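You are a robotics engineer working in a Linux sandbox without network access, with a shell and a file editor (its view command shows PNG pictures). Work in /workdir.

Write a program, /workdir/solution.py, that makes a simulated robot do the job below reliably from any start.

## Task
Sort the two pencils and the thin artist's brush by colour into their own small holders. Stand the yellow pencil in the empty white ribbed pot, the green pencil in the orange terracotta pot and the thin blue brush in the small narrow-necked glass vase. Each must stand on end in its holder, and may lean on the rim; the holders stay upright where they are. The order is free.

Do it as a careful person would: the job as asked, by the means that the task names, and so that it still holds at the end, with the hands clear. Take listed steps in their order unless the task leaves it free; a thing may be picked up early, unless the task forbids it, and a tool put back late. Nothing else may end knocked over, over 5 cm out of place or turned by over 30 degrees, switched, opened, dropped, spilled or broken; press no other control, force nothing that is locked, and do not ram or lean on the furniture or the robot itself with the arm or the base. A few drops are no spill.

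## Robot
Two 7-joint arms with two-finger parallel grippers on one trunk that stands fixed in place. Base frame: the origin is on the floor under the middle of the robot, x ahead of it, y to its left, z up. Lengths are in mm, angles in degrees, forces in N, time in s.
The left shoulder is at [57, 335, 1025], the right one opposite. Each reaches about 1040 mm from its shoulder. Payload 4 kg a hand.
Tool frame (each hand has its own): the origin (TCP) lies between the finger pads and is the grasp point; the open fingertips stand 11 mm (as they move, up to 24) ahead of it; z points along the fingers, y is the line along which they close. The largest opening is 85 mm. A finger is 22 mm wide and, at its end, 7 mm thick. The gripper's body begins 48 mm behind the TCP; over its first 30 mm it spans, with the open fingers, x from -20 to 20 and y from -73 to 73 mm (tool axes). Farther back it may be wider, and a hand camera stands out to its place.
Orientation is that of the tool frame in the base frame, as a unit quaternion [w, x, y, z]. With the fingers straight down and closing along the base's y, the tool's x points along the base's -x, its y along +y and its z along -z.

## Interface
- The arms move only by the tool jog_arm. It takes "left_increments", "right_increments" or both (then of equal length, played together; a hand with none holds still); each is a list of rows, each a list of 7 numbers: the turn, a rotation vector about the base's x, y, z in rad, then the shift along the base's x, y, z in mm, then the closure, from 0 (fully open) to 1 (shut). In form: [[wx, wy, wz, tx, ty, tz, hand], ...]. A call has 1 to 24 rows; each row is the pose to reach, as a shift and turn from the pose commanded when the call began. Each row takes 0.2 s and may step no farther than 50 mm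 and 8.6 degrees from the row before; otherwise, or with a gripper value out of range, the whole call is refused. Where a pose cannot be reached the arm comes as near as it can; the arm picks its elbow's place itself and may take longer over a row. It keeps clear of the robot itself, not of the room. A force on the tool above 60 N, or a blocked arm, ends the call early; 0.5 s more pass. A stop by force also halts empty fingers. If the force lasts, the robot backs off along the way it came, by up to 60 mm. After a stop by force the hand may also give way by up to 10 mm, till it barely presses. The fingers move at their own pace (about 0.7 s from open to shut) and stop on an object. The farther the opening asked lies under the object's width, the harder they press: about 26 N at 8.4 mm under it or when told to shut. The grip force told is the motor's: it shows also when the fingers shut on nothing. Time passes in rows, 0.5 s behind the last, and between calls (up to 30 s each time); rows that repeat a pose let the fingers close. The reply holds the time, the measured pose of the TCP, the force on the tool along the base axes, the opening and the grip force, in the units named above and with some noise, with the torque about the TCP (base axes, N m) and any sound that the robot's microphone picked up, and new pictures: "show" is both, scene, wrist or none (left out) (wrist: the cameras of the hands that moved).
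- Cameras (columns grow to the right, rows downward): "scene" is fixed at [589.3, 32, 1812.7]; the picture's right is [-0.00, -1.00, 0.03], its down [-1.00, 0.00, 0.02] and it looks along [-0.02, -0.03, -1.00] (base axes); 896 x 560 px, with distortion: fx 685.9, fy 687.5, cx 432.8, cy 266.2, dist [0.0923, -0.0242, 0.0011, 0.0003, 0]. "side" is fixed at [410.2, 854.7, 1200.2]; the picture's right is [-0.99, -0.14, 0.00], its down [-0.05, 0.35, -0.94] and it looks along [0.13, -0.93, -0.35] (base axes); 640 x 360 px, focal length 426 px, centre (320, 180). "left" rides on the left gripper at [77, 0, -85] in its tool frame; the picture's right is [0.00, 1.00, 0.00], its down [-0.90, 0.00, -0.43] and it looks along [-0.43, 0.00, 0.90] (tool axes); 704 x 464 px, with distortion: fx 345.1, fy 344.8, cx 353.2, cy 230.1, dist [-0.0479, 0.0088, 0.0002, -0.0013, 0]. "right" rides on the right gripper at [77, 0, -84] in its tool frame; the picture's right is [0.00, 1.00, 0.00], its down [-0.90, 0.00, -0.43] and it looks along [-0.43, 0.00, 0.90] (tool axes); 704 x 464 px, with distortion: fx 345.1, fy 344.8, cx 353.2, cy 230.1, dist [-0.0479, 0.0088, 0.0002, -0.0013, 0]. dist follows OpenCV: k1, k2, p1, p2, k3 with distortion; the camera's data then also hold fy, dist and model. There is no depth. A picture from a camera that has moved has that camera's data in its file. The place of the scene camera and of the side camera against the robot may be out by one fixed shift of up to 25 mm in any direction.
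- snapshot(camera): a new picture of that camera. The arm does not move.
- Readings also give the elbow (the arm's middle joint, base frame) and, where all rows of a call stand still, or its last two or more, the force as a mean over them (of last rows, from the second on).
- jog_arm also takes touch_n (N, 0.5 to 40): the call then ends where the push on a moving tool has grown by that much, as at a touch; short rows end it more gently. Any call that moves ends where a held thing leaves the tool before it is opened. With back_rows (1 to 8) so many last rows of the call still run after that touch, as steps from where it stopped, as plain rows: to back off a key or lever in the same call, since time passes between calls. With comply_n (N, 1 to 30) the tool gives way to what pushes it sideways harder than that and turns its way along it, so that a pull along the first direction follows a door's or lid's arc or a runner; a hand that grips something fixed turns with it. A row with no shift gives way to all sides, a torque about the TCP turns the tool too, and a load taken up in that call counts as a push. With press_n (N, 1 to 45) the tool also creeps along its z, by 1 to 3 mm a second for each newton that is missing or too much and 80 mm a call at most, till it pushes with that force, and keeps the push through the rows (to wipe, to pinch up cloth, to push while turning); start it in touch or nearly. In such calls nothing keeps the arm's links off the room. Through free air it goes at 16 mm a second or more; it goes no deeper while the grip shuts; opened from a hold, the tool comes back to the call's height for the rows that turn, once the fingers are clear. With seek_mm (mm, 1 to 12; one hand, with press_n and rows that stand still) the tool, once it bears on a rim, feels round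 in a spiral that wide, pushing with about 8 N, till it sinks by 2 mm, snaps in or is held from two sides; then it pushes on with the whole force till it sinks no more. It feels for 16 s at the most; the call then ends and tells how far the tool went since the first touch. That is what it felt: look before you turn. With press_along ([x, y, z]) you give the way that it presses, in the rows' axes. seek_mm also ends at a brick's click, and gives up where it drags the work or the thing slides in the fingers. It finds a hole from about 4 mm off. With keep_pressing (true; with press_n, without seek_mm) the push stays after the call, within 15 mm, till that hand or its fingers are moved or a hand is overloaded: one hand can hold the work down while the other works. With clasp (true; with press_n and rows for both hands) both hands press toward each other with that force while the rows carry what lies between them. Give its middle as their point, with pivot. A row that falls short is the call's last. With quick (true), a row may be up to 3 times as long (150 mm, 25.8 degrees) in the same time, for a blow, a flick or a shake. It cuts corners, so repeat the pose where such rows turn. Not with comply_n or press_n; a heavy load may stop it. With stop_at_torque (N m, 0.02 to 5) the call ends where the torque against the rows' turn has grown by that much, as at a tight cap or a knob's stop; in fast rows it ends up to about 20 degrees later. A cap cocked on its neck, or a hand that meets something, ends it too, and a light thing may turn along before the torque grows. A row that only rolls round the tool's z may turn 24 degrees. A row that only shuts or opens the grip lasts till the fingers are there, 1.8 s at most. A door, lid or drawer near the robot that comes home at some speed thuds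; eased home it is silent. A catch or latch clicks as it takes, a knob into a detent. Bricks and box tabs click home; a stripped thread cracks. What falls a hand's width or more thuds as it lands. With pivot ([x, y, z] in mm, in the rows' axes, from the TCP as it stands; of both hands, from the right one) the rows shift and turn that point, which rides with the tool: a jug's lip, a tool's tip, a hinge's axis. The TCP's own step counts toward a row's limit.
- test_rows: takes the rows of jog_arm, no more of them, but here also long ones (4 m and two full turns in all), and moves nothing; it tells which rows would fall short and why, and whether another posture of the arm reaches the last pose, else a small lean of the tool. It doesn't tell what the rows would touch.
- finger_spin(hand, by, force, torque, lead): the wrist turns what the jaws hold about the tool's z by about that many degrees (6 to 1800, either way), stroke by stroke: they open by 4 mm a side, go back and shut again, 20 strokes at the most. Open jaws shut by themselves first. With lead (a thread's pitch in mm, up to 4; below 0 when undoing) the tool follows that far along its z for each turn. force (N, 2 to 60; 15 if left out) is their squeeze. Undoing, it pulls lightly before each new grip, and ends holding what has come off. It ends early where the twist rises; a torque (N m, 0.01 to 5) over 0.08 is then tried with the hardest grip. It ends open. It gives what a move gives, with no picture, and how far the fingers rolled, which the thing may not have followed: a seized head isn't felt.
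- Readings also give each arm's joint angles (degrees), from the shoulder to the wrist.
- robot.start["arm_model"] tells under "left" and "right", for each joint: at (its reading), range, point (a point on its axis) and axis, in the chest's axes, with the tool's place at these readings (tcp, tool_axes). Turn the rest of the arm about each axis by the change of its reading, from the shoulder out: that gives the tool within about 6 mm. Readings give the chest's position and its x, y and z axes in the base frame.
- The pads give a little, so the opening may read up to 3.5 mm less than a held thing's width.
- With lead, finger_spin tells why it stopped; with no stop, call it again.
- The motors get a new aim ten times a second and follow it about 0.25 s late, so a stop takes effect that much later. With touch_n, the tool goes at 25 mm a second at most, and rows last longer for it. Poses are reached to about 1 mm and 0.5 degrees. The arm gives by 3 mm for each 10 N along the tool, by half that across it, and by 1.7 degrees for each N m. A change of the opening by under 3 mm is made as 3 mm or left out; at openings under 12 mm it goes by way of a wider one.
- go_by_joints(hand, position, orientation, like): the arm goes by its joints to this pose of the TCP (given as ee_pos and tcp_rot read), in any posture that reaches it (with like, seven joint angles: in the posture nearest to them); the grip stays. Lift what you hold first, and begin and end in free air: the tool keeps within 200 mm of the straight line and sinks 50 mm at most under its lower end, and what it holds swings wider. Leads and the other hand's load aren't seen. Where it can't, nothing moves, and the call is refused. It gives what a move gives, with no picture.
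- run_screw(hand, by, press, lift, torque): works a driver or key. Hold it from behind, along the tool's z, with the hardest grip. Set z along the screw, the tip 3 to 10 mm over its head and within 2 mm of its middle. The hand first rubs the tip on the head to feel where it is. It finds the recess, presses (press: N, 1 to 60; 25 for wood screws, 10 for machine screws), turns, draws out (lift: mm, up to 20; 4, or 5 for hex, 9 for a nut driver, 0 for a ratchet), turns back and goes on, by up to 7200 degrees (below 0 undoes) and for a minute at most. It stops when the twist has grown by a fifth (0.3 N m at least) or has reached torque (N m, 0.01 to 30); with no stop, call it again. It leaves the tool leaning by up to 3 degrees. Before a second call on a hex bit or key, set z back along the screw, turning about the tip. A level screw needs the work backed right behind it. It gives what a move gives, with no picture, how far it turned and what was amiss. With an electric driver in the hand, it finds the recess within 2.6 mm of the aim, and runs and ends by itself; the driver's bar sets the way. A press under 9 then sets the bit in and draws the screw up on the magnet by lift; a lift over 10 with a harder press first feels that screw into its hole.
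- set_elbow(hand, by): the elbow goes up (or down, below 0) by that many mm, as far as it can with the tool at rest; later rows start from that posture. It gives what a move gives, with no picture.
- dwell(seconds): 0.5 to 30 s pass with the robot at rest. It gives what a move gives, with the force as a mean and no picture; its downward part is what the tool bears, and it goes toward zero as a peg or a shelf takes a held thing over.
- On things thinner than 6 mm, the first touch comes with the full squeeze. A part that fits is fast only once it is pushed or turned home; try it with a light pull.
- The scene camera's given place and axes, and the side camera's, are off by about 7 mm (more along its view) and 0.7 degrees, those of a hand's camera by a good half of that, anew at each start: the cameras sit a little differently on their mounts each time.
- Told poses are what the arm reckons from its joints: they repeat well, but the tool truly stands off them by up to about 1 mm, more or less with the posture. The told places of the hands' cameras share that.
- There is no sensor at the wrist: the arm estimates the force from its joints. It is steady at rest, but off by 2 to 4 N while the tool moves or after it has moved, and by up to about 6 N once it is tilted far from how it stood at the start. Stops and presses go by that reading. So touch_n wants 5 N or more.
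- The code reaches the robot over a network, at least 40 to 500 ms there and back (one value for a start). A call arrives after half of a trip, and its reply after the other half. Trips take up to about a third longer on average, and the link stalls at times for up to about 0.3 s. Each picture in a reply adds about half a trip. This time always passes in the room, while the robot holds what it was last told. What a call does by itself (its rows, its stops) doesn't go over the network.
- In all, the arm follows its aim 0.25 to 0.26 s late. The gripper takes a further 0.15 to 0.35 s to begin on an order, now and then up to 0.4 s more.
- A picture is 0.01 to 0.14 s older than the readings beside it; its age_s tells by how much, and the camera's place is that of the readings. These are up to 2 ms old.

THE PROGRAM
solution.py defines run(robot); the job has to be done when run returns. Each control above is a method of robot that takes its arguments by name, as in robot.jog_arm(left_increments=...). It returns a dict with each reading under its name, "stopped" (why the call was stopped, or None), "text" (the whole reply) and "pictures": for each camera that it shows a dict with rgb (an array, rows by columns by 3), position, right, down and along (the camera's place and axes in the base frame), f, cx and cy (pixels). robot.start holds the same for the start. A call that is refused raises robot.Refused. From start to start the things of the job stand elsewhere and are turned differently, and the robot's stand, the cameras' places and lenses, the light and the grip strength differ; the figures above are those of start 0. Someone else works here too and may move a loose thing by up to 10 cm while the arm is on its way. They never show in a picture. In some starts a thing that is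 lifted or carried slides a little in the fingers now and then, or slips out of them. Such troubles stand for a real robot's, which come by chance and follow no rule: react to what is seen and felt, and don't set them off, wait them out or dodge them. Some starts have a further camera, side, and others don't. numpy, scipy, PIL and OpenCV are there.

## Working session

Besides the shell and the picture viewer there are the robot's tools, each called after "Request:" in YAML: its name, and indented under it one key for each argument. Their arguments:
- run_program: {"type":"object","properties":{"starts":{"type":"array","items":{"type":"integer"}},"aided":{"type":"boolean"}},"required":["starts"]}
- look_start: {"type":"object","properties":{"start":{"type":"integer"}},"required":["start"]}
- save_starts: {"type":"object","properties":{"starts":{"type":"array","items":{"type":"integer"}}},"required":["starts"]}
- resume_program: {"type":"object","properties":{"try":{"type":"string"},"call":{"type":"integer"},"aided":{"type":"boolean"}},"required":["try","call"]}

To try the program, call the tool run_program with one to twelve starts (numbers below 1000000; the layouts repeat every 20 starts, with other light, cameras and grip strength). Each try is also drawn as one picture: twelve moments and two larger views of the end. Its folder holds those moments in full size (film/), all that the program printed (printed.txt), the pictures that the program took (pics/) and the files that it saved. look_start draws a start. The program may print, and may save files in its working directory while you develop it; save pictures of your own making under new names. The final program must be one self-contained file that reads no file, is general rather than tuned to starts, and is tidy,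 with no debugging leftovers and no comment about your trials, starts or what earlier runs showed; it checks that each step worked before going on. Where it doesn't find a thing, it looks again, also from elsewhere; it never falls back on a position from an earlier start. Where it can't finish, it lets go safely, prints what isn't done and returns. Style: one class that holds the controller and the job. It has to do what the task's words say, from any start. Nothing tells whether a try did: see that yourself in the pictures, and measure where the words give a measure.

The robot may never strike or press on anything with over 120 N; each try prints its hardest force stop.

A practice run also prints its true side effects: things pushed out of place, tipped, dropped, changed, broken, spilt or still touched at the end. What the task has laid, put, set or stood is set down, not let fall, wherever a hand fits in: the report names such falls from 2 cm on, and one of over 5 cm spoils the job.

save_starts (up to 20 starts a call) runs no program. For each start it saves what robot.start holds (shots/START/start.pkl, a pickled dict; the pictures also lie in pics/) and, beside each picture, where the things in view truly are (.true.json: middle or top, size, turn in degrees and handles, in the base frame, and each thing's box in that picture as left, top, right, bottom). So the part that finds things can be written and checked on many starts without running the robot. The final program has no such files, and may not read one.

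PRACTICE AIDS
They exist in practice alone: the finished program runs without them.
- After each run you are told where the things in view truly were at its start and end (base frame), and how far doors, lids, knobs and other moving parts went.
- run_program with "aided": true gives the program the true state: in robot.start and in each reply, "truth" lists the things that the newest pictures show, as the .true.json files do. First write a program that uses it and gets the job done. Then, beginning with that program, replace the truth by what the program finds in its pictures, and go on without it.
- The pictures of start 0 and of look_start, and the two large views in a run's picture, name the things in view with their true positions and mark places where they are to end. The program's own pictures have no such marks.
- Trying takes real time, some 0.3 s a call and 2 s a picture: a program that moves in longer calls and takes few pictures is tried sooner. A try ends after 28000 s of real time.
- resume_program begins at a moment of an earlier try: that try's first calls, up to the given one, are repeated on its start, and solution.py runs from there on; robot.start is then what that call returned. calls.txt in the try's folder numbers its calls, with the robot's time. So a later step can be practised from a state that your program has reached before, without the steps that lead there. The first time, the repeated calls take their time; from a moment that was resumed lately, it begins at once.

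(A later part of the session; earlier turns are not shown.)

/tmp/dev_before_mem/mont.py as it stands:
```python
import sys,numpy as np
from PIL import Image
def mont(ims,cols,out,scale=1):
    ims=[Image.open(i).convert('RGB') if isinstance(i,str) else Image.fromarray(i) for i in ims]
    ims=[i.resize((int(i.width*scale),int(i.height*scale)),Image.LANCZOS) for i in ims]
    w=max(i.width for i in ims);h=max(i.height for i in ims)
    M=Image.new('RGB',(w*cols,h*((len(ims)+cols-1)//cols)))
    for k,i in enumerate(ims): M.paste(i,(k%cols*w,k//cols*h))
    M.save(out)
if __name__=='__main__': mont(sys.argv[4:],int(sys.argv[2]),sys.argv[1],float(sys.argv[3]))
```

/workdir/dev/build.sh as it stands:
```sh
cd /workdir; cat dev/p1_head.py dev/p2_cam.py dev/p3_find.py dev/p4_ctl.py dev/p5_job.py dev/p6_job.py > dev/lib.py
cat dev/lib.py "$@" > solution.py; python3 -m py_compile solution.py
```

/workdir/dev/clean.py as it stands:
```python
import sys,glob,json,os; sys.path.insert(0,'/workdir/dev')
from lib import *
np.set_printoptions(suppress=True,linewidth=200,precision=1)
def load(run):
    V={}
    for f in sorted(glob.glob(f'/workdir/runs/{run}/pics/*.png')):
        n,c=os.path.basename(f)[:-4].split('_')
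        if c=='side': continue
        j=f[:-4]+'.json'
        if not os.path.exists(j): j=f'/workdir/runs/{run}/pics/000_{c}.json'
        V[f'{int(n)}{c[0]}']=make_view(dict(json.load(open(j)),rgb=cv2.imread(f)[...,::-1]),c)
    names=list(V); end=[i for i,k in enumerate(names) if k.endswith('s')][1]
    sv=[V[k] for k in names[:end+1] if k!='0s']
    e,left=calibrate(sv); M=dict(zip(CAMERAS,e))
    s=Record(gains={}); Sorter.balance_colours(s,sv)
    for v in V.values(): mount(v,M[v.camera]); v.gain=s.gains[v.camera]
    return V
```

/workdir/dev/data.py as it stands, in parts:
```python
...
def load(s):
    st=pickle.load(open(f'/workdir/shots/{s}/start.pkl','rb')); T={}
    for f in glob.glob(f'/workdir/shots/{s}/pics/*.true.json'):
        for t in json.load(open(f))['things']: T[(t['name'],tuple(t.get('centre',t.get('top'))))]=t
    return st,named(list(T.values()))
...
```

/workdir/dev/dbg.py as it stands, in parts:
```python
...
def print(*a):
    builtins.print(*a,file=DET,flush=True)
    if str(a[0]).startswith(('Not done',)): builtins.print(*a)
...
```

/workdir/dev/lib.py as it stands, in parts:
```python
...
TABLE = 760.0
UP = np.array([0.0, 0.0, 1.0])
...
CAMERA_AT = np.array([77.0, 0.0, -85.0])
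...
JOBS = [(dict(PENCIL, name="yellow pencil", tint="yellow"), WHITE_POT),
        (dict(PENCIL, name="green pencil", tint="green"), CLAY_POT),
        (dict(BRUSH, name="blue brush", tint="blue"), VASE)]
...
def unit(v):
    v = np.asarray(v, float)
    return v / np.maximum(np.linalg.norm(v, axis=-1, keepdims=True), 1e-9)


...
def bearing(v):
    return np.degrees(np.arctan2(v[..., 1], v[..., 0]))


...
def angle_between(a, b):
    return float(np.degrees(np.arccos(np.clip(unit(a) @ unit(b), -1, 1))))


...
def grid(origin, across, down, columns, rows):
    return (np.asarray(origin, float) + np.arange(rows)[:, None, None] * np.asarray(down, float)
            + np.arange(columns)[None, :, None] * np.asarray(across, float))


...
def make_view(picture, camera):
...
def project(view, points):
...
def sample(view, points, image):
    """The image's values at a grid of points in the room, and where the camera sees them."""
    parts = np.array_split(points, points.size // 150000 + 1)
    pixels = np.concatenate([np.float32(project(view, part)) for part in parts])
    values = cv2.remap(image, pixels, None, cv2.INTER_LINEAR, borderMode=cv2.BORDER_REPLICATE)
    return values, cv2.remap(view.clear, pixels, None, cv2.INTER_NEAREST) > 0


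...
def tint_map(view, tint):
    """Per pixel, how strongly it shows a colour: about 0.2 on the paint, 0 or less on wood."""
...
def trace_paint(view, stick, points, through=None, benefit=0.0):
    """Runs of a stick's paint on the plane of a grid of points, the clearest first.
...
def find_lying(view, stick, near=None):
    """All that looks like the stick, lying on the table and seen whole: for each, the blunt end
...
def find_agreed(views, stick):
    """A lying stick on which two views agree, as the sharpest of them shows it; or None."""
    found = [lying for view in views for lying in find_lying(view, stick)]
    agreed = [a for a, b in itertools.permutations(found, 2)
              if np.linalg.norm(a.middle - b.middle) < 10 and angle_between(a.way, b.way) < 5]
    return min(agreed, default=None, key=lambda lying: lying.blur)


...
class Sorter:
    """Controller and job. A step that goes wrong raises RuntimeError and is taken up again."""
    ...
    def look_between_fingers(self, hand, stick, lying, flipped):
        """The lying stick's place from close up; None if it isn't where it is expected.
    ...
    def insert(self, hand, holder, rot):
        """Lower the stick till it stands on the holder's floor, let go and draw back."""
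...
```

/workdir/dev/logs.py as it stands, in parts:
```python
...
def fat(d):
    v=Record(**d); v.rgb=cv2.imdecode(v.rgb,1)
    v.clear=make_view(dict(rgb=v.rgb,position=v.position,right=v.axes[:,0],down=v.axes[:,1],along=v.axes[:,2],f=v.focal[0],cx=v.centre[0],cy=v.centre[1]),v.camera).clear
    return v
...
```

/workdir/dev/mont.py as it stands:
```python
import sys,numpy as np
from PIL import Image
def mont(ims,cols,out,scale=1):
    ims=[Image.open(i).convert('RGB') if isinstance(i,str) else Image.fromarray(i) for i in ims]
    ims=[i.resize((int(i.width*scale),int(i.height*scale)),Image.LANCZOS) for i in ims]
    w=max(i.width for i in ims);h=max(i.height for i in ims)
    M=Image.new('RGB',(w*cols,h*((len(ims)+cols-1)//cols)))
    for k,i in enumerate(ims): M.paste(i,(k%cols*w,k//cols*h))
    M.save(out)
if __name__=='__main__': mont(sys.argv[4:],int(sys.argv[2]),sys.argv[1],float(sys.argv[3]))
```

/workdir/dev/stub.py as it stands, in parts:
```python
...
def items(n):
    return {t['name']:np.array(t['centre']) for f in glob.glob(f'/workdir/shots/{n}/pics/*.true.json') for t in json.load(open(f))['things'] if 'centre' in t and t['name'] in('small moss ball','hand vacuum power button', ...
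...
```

```bash
cd /workdir && cat > dev/endcrop.py <<'E'
import sys,glob,json,cv2,numpy as np
sys.path.insert(0,'/workdir/dev')
import lib
POT={700:((775,104),(789,-54),(457,-224)),701:((795,122),(707,-51),(656,-224)),702:((846,71),(680,-94),(635,-254)),703:((822,175),(786,18),(623,-344)),704:((730,48),(730,-100),(455,-372)),705:((797,159),(734,-13),(579,-124)),706:((747,105),(730,-50),(521,-345)),707:((810,130),(709,-70),(409,-259)),708:((719,35),(680,-100),(519,-469)),709:((965,-18),(778,137),(688,-15)),
710:((961,36),(730,0),(459,-246)),711:((785,151),(723,-18),(484,-275)),712:((761,127),(735,-25),(532,-308)),713:((819,111),(665,70),(580,-342)),714:((790,61),(948,-33),(503,-208)),715:((845,75),(789,-75),(656,-394)),716:((818,242),(792,77),(515,-207)),717:((709,50),(847,-38),(428,-145)),718:((1015,29),(685,-194),(548,-210)),719:((966,-36),(658,-2),(499,-218))}
tiles=[]
for n,P in POT.items():
    d=glob.glob(f'/workdir/runs/05[01]_start{n}')[0]; row=[]
    for k,(x,y) in enumerate(P):
        cam='left' if k==0 else 'right'
        fs=sorted(glob.glob(d+f'/pics/*_{cam}.png'))
        if not fs: row.append(np.zeros((170,115,3),np.uint8)); continue
        f=fs[-1]; j=json.load(open(f[:-4]+'.json')); im=cv2.imread(f)
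        j['rgb']=im; 
        if 'f' not in j: j['f']=j.get('fx')
        v=lib.make_view(j,cam); c=np.array([x,y,880.]); u=lib.project(v,c); s=v.focal[0]*130/((c-v.position)@v.axes[:,2])
        t=cv2.getRectSubPix(im,(int(2*s*115/170),int(2*s)),tuple(map(float,u))); row.append(cv2.resize(t,(115,170),interpolation=cv2.INTER_CUBIC))
    t=np.hstack(row+[np.zeros((170,8,3),np.uint8)]); cv2.putText(t,str(n),(2,165),0,0.55,(255,255,255),2); tiles.append(t)
cv2.imwrite('/workdir/endcrops.png',np.vstack([np.hstack(tiles[i:i+4]) for i in range(0,20,4)]))
E
python3 dev/endcrop.py
```

```text
(no output)
```

View /workdir/endcrops.png

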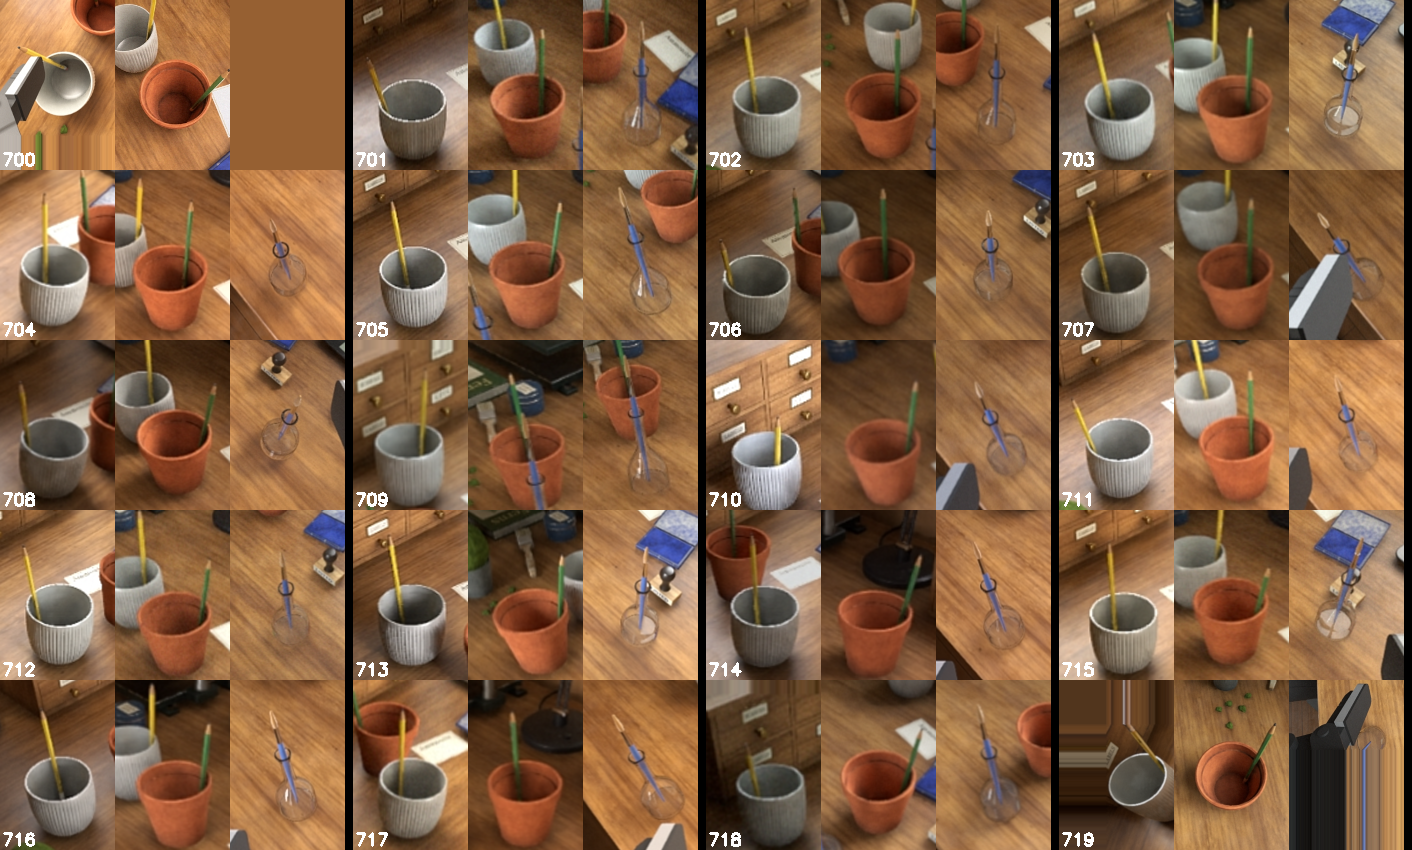

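```bash
cd /workdir && P=runs/051_start719/pics && python3 dev/mont.py m719.png 4 0.55 $P/104_scene.png $P/107_right.png $P/110_right.png $P/119_scene.png $P/122_right.png $P/123_right.png $P/125_right.png $P/135_scene.png $P/138_right.png $P/139_right.png $P/141_right.png $P/150_scene.png $P/153_right.png $P/155_right.png $P/194_right.png $P/197_right.png
```

```text
(no output)
```

View /workdir/m719.png

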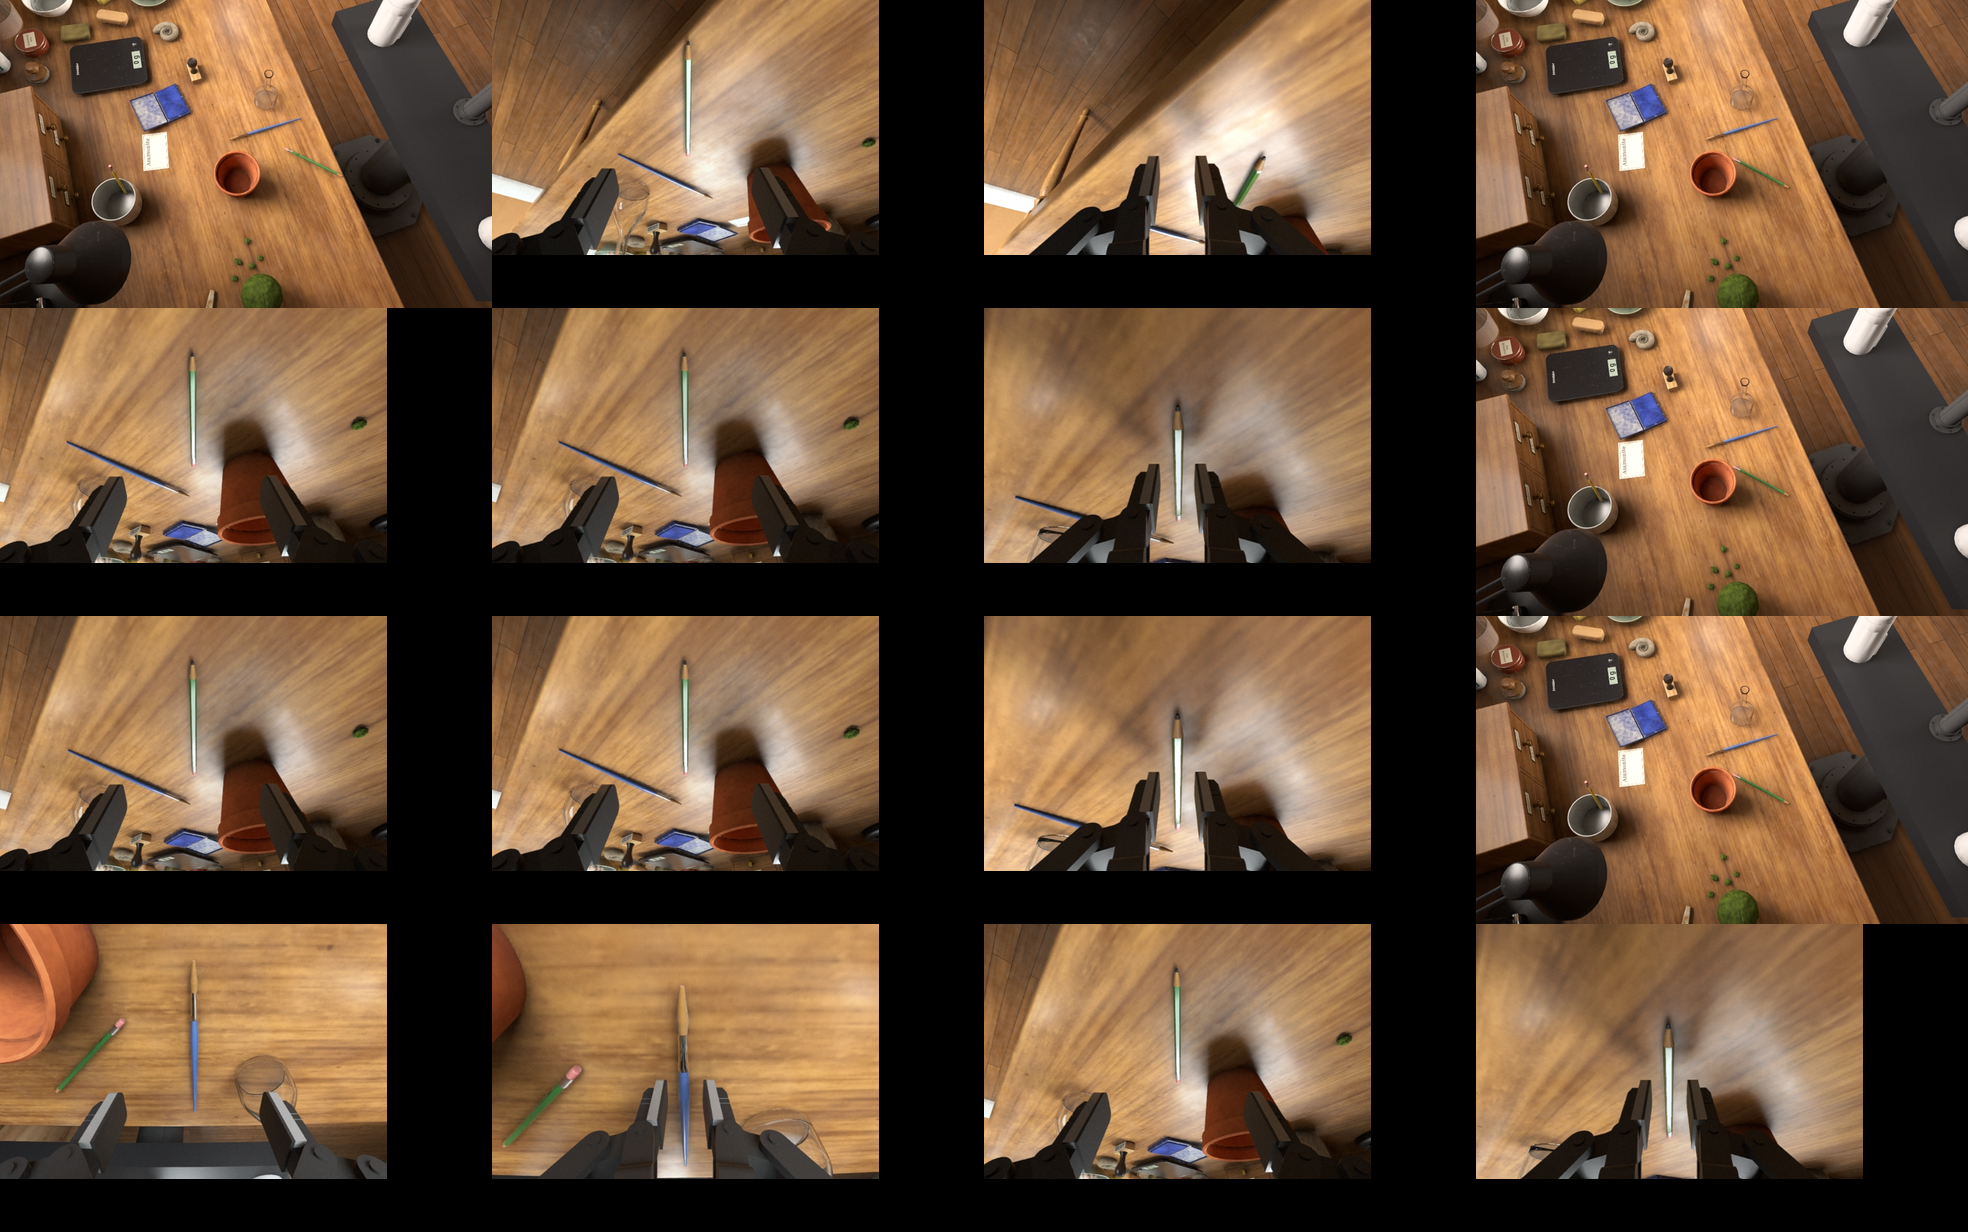

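```bash
cd /workdir && cat > dev/g719.py <<'E'
import sys; sys.path.insert(0,'/workdir/dev')
from clean import *
V=load('051_start719'); stick=JOBS[1][0]
ly=find_agreed([V['117l'],V['118r'],V['119s']],stick); print(ly)
def lbf(view,lying,flipped=False):
    view.clear[2:-2, 2:-2] = 255
    way = lying.way; at = stick["paint"][1]; expected = lying.blunt + lying.way * at; side = np.cross(UP, way)
    points = grid(expected - 150 * way - 30 * side, way, side, 190, 60)
    for b in (0,0.08):
        ps=list(trace_paint(view, stick, points, expected,benefit=b))
        print('  benefit',b,[( ((p.ends-expected)@np.array([way,side]).T).round(1).tolist(),round(p.cover,2)) for p in ps])
    S=Record(look=lambda h:view); return Sorter.look_between_fingers(S,'right',stick,lying,False)
print('122',find_lying(V['122r'],stick,ly.middle))
c=lbf(V['123r'],ly); print(c)
for k in ('125r','141r','197r'): print(k,lbf(V[k],c))
from mont import mont
ims=[]
for k in ('123r','125r'):
    v=V[k]; way=ly.way; side=np.cross(UP,way); e=ly.blunt+way*160
    pts=grid(e-150*way-30*side,way/4,side/4,760,240)
    ims.append(sample(v,pts,v.rgb)[0]); t=sample(v,pts,tint_map(v,'green'))[0]; ims.append(np.uint8(np.clip(128+600*t,0,255)))
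mont(ims,2,'/workdir/g719.png')
E
python3 dev/g719.py
```

```text
namespace(blunt=array([584.2, -53.6, 763.8]), way=array([-0.7,  0.7, -0. ]), middle=array([525.6,  10.6, 763.8]), flat=True, blur=np.float64(1.627103688297034))
122 []
  benefit 0 [([[-93.5, -0.2], [-1.5, -0.0]], np.float64(1.0))]
  benefit 0.08 [([[-99.5, -0.2], [-1.5, -0.0]], np.float64(1.0))]
namespace(blunt=array([585.5, -54.5, 763.8]), way=array([-0.7,  0.7,  0. ]), middle=array([526.7,   9.6, 763.8]))
  benefit 0 []
  benefit 0.08 [([[-209.4, -32.3], [-123.6, -26.6]], np.float64(0.84)), ([[-61.2, 17.6], [-215.8, 40.0]], np.float64(0.97))]
125r None
  benefit 0 []
  benefit 0.08 [([[-208.0, -33.2], [-153.1, -29.0]], np.float64(1.0)), ([[-85.1, 26.3], [-211.7, 36.3]], np.float64(0.91))]
141r None
  benefit 0 []
  benefit 0.08 [([[-93.3, 26.4], [-209.9, 35.9]], np.float64(0.97))]
197r None
```

View /workdir/g719.png

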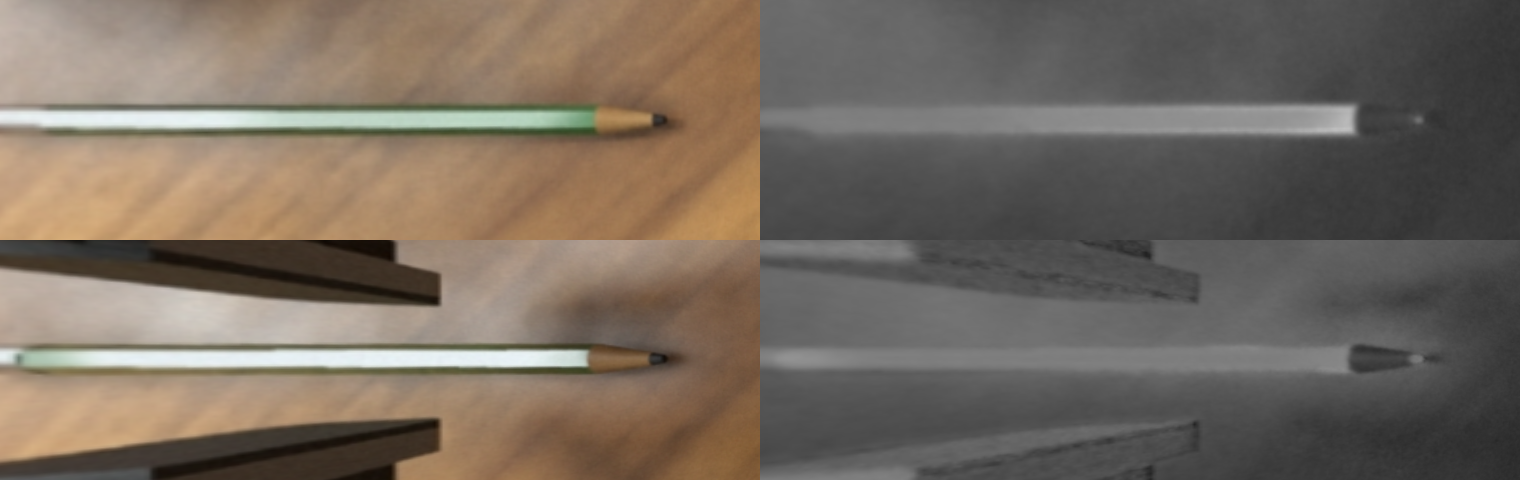

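```bash
cd /workdir && cat > dev/moved.py <<'E'
import sys,pickle; sys.path.insert(0,'/workdir/dev')
from clean import *
for run in sys.argv[1:]:
    V=load(run); names=list(V)
    print(run,[l.strip()[14:] for l in open(f'/workdir/runs/{run}/printed.txt')])
    sc=[i for i,k in enumerate(names) if k.endswith('s')][2:]
    cases=[]
    for n,i in enumerate(sc):
        ov=[V[k] for k in names[i-2:i+1]]
        L=[find_agreed(ov,st) for st,_ in JOBS]
        after=names[i+1:(sc[n+1]-2 if n+1<len(sc) else None)]
        print('  ',names[i],[None if l is None else (l.middle[:2].round().astype(int).tolist(),int(bearing(l.way))) for l in L],after,flush=True)
        cases.append((L,[(k,V[k]) for k in after[:3]]))
    pickle.dump(cases,open(f'/tmp/cases_{run}.pkl','wb'))
E
(python3 dev/moved.py 050_start701 050_start703 050_start706 050_start709 051_start719 > /tmp/mv1.txt 2>&1 &
python3 dev/moved.py 051_start713 051_start716 051_start717 051_start718 051_start715 > /tmp/mv2.txt 2>&1; wait); cat /tmp/mv1.txt /tmp/mv2.txt | tr -d "'"
```

```text
050_start701 [the blue brush is not where it was seen.]
   55s [([580, 168], 161), ([459, 50], 55), ([510, -186], -55)] [59r, 62r, 73l, 75l, 78l]
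   92s [None, ([459, 50], 55), ([510, -186], -55)] [97l, 99l, 110r, 112r, 115r]
   129s [None, None, ([510, -186], -55)] [133r, 136r]
   146s [None, None, ([486, -272], -64)] [150r, 153r, 163l, 165l, 167l]
   184s [None, None, None] []
050_start703 [the yellow pencil has slipped out of the fingers., the yellow pencil is not where it was seen.]
   55s [([556, 292], 109), ([544, 60], -131), ([657, 31], 74)] [61l, 63l]
   80s [([558, 305], 111), ([544, 59], -131), ([657, 31], 74)] [85l, 87l]
   98s [([607, 241], 112), ([544, 60], -131), ([657, 31], 74)] [103l, 105l, 116r, 118r, 120r]
   134s [None, ([544, 60], -131), ([657, 31], 74)] [137l, 139l, 150r, 152r, 154r]
   168s [None, None, ([657, 31], 74)] [172l, 174l, 184r, 186r, 189r]
   203s [None, None, None] []
050_start706 [the green pencil is not where it was seen.]
   55s [([566, 241], 177), ([419, 100], -113), ([475, -78], 14)] [59r, 62r, 73l, 75l, 78l]
   92s [None, ([419, 100], -113), ([475, -78], 14)] [96l, 98l]
   107s [None, ([450, 55], -113), ([475, -78], 14)] [110l, 113l, 124r, 126r, 129r]
   143s [None, None, ([475, -78], 14)] [148l, 151l, 161r, 163r, 165r]
   180s [None, None, None] []
050_start709 [the green pencil is not where it was seen.]
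   55s [([574, 156], 116), ([547, -18], -179), ([540, -199], 108)] [62l, 65l, 77r, 80r, 82r]
   97s [None, ([547, -18], -179), ([540, -198], 108)] [100l, 103l]
   112s [None, ([551, 36], 174), ([539, -198], 108)] [115r, 118r, 128l, 130l, 132l]
   146s [None, None, ([540, -198], 108)] [149r, 151r, 161l, 164l, 166l]
   180s [None, None, None] []
051_start719 [the green pencil is not where it was seen., the green pencil is not where it was seen., the green pencil is not where it was seen., the green pencil is not where it was seen.]
   55s [([566, 209], 65), ([439, 6], 133), None] [59l, 64r, 69l, 71l, 85r, 87r, 89r]
   104s [None, ([439, 6], 133), ([531, -130], 0)] [107r, 110r]
   119s [None, ([526, 11], 132), ([531, -130], 0)] [122r, 123r, 125r]
   135s [None, ([526, 11], 132), ([530, -130], 0)] [138r, 139r, 141r]
   150s [None, ([526, 11], 132), ([531, -130], 0)] [153r, 155r, 167l, 169l, 171l]
   188s [None, ([526, 10], 132), None] [194r, 195r, 197r]
   206s [None, ([526, 11], 132), None] []
   227s [None, ([486, 200], 90), None] [231l, 233l, 243r, 245r, 247r]
   260s [None, None, None] [262l, 265r]
051_start713 [the blue brush is not where it was seen.]
   58s [([539, 145], -109), ([468, -34], -177), ([560, -106], 166)] [62l, 64l, 76r, 78r, 80r]
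   95s [None, ([468, -34], -177), ([560, -106], 166)] [98l, 101l, 111r, 113r, 116r]
   130s [None, None, ([560, -107], 166)] [133l, 135l]
   144s [None, None, ([626, -69], 160)] [148l, 150l, 167r, 169r, 171r]
   185s [None, None, None] []
051_start716 [the blue brush is not where it was seen.]
   58s [([485, 195], 148), ([530, 100], 0), ([450, -12], 134)] [65l, 68l, 81r, 83r, 85r]
   102s [None, ([529, 100], 0), ([450, -12], 134)] [105l, 108l, 118r, 121r, 123r]
   137s [None, None, ([449, -11], 134)] [140r, 142r]
   151s [None, None, ([475, -80], 136)] [154r, 156r, 170l, 172l, 174l]
   188s [None, None, None] []
051_start717 [the yellow pencil is not where it was seen., the green pencil has slipped out of the fingers.]
   55s [([394, 115], -4), ([451, -4], 155), ([492, -218], -94)] [59l, 62l]
   72s [([474, 74], -4), ([451, -4], 155), ([492, -217], -94)] [76l, 78l, 90r, 92r, 95r]
   110s [None, ([451, -4], 155), ([492, -218], -94)] [115r, 116r, 118r]
   133s [None, ([468, 4], 158), ([492, -218], -94)] [137r, 139r, 151l, 153l, 155l]
   168s [None, None, ([492, -218], -94)] [172r, 174r, 187l, 189l, 191l, 193l]
   206s [None, None, None] []
051_start718 [the yellow pencil has slipped out of the fingers., the green pencil is not where it was seen., the green pencil has slipped out of the fingers.]
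   56s [([543, 170], -69), ([463, 94], -104), ([579, -81], 0)] [60l, 62l]
   79s [([554, 158], -73), ([463, 94], -104), ([579, -81], 0)] [84r, 86r, 99l, 101l, 103l]
   117s [None, ([463, 94], -104), ([579, -81], 0)] [120l, 122l]
   132s [None, ([497, 154], -103), ([579, -81], 0)] [138r, 140r]
   157s [None, ([512, 150], -103), ([579, -81], 0)] [163r, 165r, 175l, 177l, 179l]
   193s [None, None, ([579, -81], 0)] [197r, 199r, 212l, 214l, 216l]
   230s [None, None, None] []
051_start715 [the green pencil has slipped out of the fingers., the green pencil has slipped out of the fingers., the green pencil has slipped out of the fingers.]
   56s [([513, 162], 12), ([494, 20], 152), ([654, -129], -120)] [60l, 63l, 74r, 76r, 79r]
   94s [None, ([494, 20], 152), ([654, -130], -120)] [97r, 100r]
   115s [None, ([514, 18], 151), ([654, -130], -120)] [118r, 121r]
   135s [None, None, ([654, -129], -120)] [138l, 143r, 146l, 151r, 157l, 159l]
   172s [None, ([624, 28], 91), ([654, -130], -120)] [177r, 180r, 194l, 196l, 198l]
   212s [None, ([624, 28], 91), None] [216l, 218l, 229r, 231r, 234r]
   251s [None, None, None] []
```

```bash
cd /workdir && ls runs/*/log.pkl | wc -l && cat dev/logs.py && grep -n "benefit" dev/p*.py | cut -c1-170 && ls /tmp/cases_* | wc -l
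```

```text
85
import pickle,sys,glob; sys.path.insert(0,'/workdir/dev')
from lib import *
from mont import mont
np.set_printoptions(suppress=True,linewidth=200,precision=1)
def fat(d):
    v=Record(**d); v.rgb=cv2.imdecode(v.rgb,1)
    v.clear=make_view(dict(rgb=v.rgb,position=v.position,right=v.axes[:,0],down=v.axes[:,1],along=v.axes[:,2],f=v.focal[0],cx=v.centre[0],cy=v.centre[1]),v.camera).clear
    return v
def loadlog(d):
    L=pickle.load(open(f'/workdir/runs/{d}/log.pkl','rb'))
    L['views']=[fat(v) for v in L['views']]; L['survey']=[fat(v) for v in L['survey']]; return L
def lab(v):
    im=v.rgb.copy(); cv2.putText(im,f'{v.n} {v.camera} {v.tag} {v.clock}',(4,18),0,.6,(255,255,0),2); return im
if __name__=='__main__':
    L=loadlog(sys.argv[1])
    if len(sys.argv)==2: print([(v.n,v.camera[0],v.tag,v.clock) for v in L['views']])
    else: mont([lab(L['views'][int(i)]) for i in sys.argv[4:]],int(sys.argv[2]),'/workdir/v.png',float(sys.argv[3]))
dev/p3_find.py:86:def trace_paint(view, stick, points, through=None, benefit=0.0):
dev/p3_find.py:89:    benefit is added to the tint."""
dev/p3_find.py:90:    image = tint_map(view, stick["tint"]) + benefit
dev/p3_find.py:145:def thin_colour(view, stick, near, benefit=0.03):
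dev/p3_find.py:148:    benefit is the tint that is granted to a line which shows no colour at all."""
dev/p3_find.py:151:    thin = np.minimum(cv2.morphologyEx(image, cv2.MORPH_TOPHAT, np.ones((size, size))), image + benefit)
dev/p3_find.py:272:    benefit = {"yellow": 0.03, "green": 0.07, "blue": 0.05}[stick["tint"]]
dev/p3_find.py:275:        values, weights = sample(view, points, thin_colour(view, stick, rim, benefit))
dev/p6_job.py:76:        paint = plain or next(trace_paint(view, stick, points, expected, benefit=0.08), None)
10
```

```bash
cd /workdir && cp dev/lib.py dev/oldlib.py && python3 - <<'E'
p='dev/p3_find.py'; s=open(p).read()
old='''def trace_paint(view, stick, points, through=None, benefit=0.0):
    """Runs of a stick's paint on the plane of a grid of points, the clearest first.

    benefit is added to the tint."""
    image = tint_map(view, stick["tint"]) + benefit
'''
new='''def trace_paint(view, stick, points, through=None, glare=False):
    """Runs of a stick's paint on the plane of a grid of points, the clearest first.

    With glare, paint that is pale or washed out to white counts as well."""
    image = tint_map(view, stick["tint"])
    if glare:
        image += 0.08 + 0.1 * np.clip((view.rgb.min(2) - np.float32(170)) / 60, 0, 1)
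'''
assert old in s; open(p,'w').write(s.replace(old,new))
p='dev/p6_job.py'; s=open(p).read(); assert 'benefit=0.08' in s; open(p,'w').write(s.replace('benefit=0.08','glare=True'))
E
cat dev/p1_head.py dev/p2_cam.py dev/p3_find.py dev/p4_ctl.py dev/p5_job.py dev/p6_job.py > dev/lib.py
cat > dev/glareeval.py <<'E'
import sys,glob,pickle; sys.path.insert(0,'/workdir/dev')
from logs import *
import oldlib, lib
def both(v,stick,lying):
    S=Record(look=lambda h:v); out=[]
    for m in (oldlib,lib):
        r=m.Sorter.look_between_fingers(S,v.camera,stick,lying,False)
        out.append(None if r is None else (round(float((r.middle-lying.middle)@np.cross(UP,lying.way)),1),round(float((r.middle-lying.middle)@lying.way),1),round(angle_between(r.way,lying.way),1)))
    return out
def from_pose(p,rot,stick):
    way=unit(rot[:,0]*(1,1,0)); tilt=angle_between(rot[:,2],-UP)
    tip=p+rot@np.array([11,0,24.])-way*(stick['grip']+11*max(1-tilt/30,.3)); tip[2]=TABLE+stick['radius']
    return Record(blunt=tip,way=way,middle=tip+way*stick['length']/2)
def plain(v,stick,ly):
    v.clear[2:-2,2:-2]=255; e=ly.blunt+ly.way*stick['paint'][1]; side=np.cross(UP,ly.way)
    return next(trace_paint(v,stick,grid(e-150*ly.way-30*side,ly.way,side,190,60),e),None)
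ims=[]; n=0
def case(tag,v,p,rot):
    global n; n+=1
    lys=[from_pose(p,rot,st) for st,_ in JOBS]
    for (st,_),ly in zip(JOBS,lys):
        pl=plain(v,st,ly)
        if pl is not None and np.abs((pl.ends-ly.blunt)@np.cross(UP,ly.way)).max()<6: return
    print(len(ims),tag,[both(v,st,ly) for (st,_),ly in zip(JOBS,lys)],flush=True)
    im=v.rgb[:,150:554].copy(); cv2.putText(im,str(len(ims)),(4,30),0,1,(255,255,0),2); ims.append(im)
for f in sorted(glob.glob('/workdir/runs/*/log.pkl')):
    L=pickle.load(open(f,'rb'))
    for d in L['views']:
        if d.get('tag')=='look_between_fingers' and 'gain' in d:
            v=fat(d); case(f.split('/')[-2]+f' {v.n}',v,*v.poses[v.camera])
for f in sorted(glob.glob('/tmp/cases_*.pkl')):
    for L,vs in pickle.load(open(f,'rb')):
        for k,v in vs:
            rot=v.told_axes@np.linalg.inv(np.column_stack([(0,1,0),unit((-0.902,0,-0.431)),unit((-0.431,0,0.902))])); p=v.told_position-rot@CAMERA_AT
            if p[2]<TABLE+55: case(f[11:-4]+' '+k,v,p,rot)
print(n,'cases'); mont(ims,8,'/workdir/glare.png',0.45)
E
python3 dev/glareeval.py 2>&1 | cut -c1-190
```

```text
Traceback (most recent call last):
  File "/workdir/dev/glareeval.py", line 28, in <module>
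    for d in L['views']:
             ~^^^^^^^^^
TypeError: list indices must be integers or slices, not str
```

```bash
cd /workdir && sed -i "s/for d in L\['views'\]:/for d in (L['views'] if isinstance(L,dict) else []):/" dev/glareeval.py && python3 dev/glareeval.py 2>&1 | cut -c1-190
```

```text
0 012_start1 17 [[None, None], [None, None], [None, None]]
1 017_start11 19 [[None, None], [None, (11.3, 0.0, 2.3)], [None, None]]
2 018_start17 34 [[None, None], [None, None], [None, None]]
3 018_start29 29 [[None, None], [None, None], [None, None]]
4 018_start35 25 [[None, None], [None, None], [None, None]]
5 022_start26 17 [[None, None], [None, None], [None, None]]
6 022_start35 17 [[None, None], [None, None], [None, None]]
7 023_start101 17 [[None, None], [None, None], [None, None]]
8 027_start116 21 [[None, None], [None, None], [None, None]]
9 027_start118 21 [[None, None], [None, None], [None, None]]
10 027_start122 21 [[None, None], [None, None], [None, None]]
11 030_start203 37 [[None, None], [(-0.2, 0.0, 0.9), None], [(-0.4, 0.0, 0.8), (-0.6, 0.0, 0.7)]]
12 030_start203 42 [[None, None], [None, None], [(-0.6, 0.0, 0.5), (-0.8, 0.0, 0.3)]]
13 030_start203 47 [[None, None], [None, None], [(-0.6, 0.0, 0.6), (-0.7, 0.0, 0.6)]]
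14 030_start203 52 [[None, None], [None, None], [(0.3, 0.0, 0.1), (-0.0, 0.0, 0.0)]]
15 031_start203 42 [[None, None], [None, None], [(-0.1, 0.0, 0.4), (-0.2, 0.0, 0.4)]]
16 031_start310 21 [[None, None], [None, None], [None, None]]
17 031_start314 25 [[None, None], [None, None], [None, None]]
18 031_start317 23 [[None, None], [None, None], [None, None]]
19 032_start302 21 [[None, None], [None, None], [None, None]]
20 032_start409 29 [[None, None], [None, None], [None, None]]
21 050_start701 136r [[None, None], [None, None], [None, None]]
22 050_start703 87l [[None, None], [None, None], [None, None]]
23 050_start706 98l [[None, None], [None, None], [None, None]]
24 050_start709 103l [[None, None], [None, None], [None, None]]
25 051_start713 135l [[None, None], [None, None], [None, None]]
26 051_start715 100r [[(-0.8, 0.0, 1.0), (-3.3, 0.0, 1.3)], [(-0.1, 0.0, 1.2), (-3.4, 0.0, 2.1)], [None, (-3.0, 0.0, 1.2)]]
27 051_start716 142r [[None, None], [None, None], [None, None]]
28 051_start717 62l [[None, None], [None, None], [None, None]]
29 051_start717 118r [[None, None], [(0.7, 0.0, 1.7), (-2.5, 0.1, 2.5)], [None, (-2.1, 0.0, 1.7)]]
30 051_start718 122l [[None, None], [None, None], [None, None]]
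31 051_start719 110r [[None, None], [None, None], [None, None]]
345 cases
```

View /workdir/glare.png

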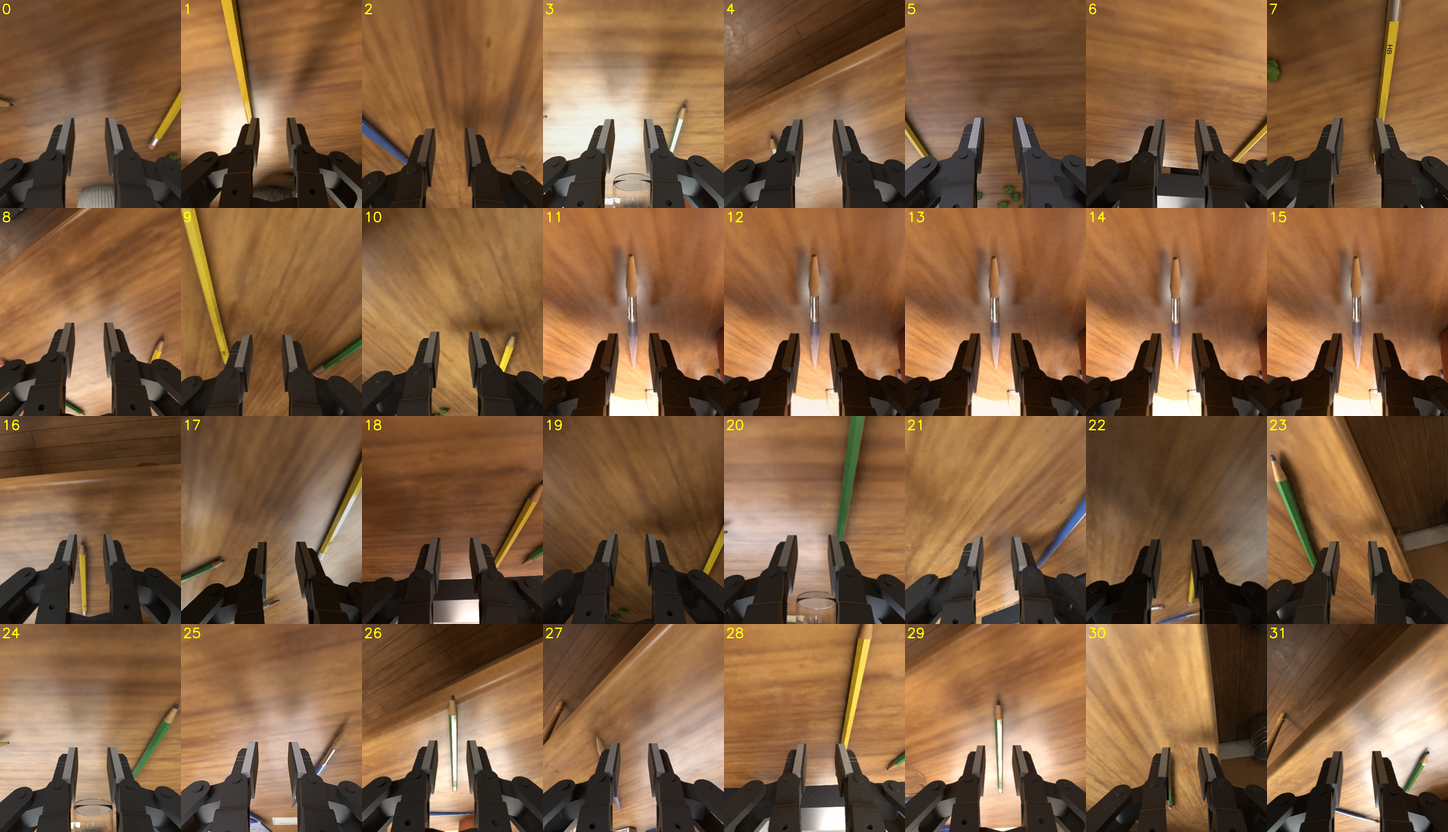

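```bash
cd /workdir && python3 - <<'E'
p='dev/p3_find.py'; s=open(p).read()
old='''    With glare, paint that is pale or washed out to white counts as well."""
    image = tint_map(view, stick["tint"])
    if glare:
        image += 0.08 + 0.1 * np.clip((view.rgb.min(2) - np.float32(170)) / 60, 0, 1)
'''
new='''    With glare, paint counts even where it is washed out to white."""
    image = tint_map(view, stick["tint"])
    if glare:
        image = 1.5 * (image + 0.07)
'''
assert old in s; open(p,'w').write(s.replace(old,new))
p='dev/glareeval.py'; s=open(p).read()
s=s.replace("        pl=plain(v,st,ly)\n","        if '719' in tag and st['tint']!='green': continue\n        pl=plain(v,st,ly)\n"); open(p,'w').write(s)
E
cat dev/p1_head.py dev/p2_cam.py dev/p3_find.py dev/p4_ctl.py dev/p5_job.py dev/p6_job.py > dev/lib.py; python3 dev/glareeval.py 2>&1 | grep -v "\[\[None, None\], \[None, None\], \[None, None\]\]" | cut -c1-190
```

```text
11 030_start203 37 [[None, (-11.0, 0.0, 2.6)], [(-0.2, 0.0, 0.9), (-0.3, 0.0, 0.9)], [(-0.4, 0.0, 0.8), (-0.4, 0.0, 0.8)]]
12 030_start203 42 [[None, None], [None, None], [(-0.6, 0.0, 0.5), (-0.6, 0.0, 0.4)]]
13 030_start203 47 [[None, None], [None, None], [(-0.6, 0.0, 0.6), (-0.6, 0.0, 0.6)]]
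14 030_start203 52 [[None, None], [None, None], [(0.3, 0.0, 0.1), (0.3, 0.0, 0.1)]]
15 031_start203 42 [[None, None], [None, None], [(-0.1, 0.0, 0.4), (-0.1, 0.0, 0.4)]]
26 051_start715 100r [[(-0.8, 0.0, 1.0), (-0.8, 0.0, 0.9)], [(-0.1, 0.0, 1.2), (-0.1, 0.0, 1.2)], [None, (-3.0, 0.0, 1.2)]]
29 051_start717 118r [[None, (1.1, 0.0, 0.8)], [(0.7, 0.0, 1.7), (0.7, 0.0, 1.7)], [None, (-2.1, 0.0, 1.5)]]
32 051_start719 125r [[(1.1, 2.4, 0.1), (1.1, 2.4, 0.1)], [None, None], [None, (-0.4, 0.0, 0.2)]]
33 051_start719 141r [[(1.8, 2.0, 0.7), (1.8, 2.0, 0.7)], [None, None], [None, None]]
34 051_start719 155r [[None, None], [(0.6, 0.0, 0.4), None], [(0.9, -0.5, 0.5), (0.9, -0.5, 0.5)]]
35 051_start719 197r [[(2.1, 1.6, 0.3), (2.1, 1.6, 0.3)], [None, (0.4, 0.0, 0.4)], [None, (0.6, 0.0, 0.3)]]
345 cases
```

```bash
cd /workdir && python3 - <<'E'
p='dev/p3_find.py'; s=open(p).read()
s=s.replace('through=None, glare=False):','through=None, benefit=0.0):').replace('''    With glare, paint counts even where it is washed out to white."""
    image = tint_map(view, stick["tint"])
    if glare:
        image = 1.5 * (image + 0.07)
''','''    benefit is added to the tint."""
    image = tint_map(view, stick["tint"]) + benefit
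'''); open(p,'w').write(s)
p='dev/p6_job.py'; s=open(p).read(); open(p,'w').write(s.replace('glare=True','benefit=0.08'))
E
sh dev/build.sh; md5sum solution.py dev/candidate4.py runs/050_start700/solution.py runs/051_start719/solution.py
grep -n "pickle\|truth\|imwrite\|open(\|/workdir" solution.py; grep -n "print(" solution.py; cat runs/05[01]_start*/printed.txt | sed 's/the [a-z]* [a-z]* //' | sort | uniq -c
```

```text
b93881698913aa589d1c69d9ddfaa391  solution.py
b93881698913aa589d1c69d9ddfaa391  dev/candidate4.py
b93881698913aa589d1c69d9ddfaa391  runs/050_start700/solution.py
b93881698913aa589d1c69d9ddfaa391  runs/051_start719/solution.py
249:def footprint(view, points):
262:    return np.uint8(np.clip(128 + 1600 * grain, 0, 255)), seen & (footprint(view, points) < 3.6)
507:            found.append(Record(blunt=blunt, way=way, middle=middle, flat=True, blur=footprint(view, middle)))
568:    seen = np.float32(seen & (footprint(view, wide) < 1.2 * gap))
1403:                print(f"Lining up again: {trouble}.")
1543:                print(f"Trying again: {trouble}.")
1547:            print(f"Not done: the {stick['name']} does not stand in the {holder['name']}.")
      8 Trying again: has slipped out of the fingers.
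     12 Trying again: is not where it was seen.
```

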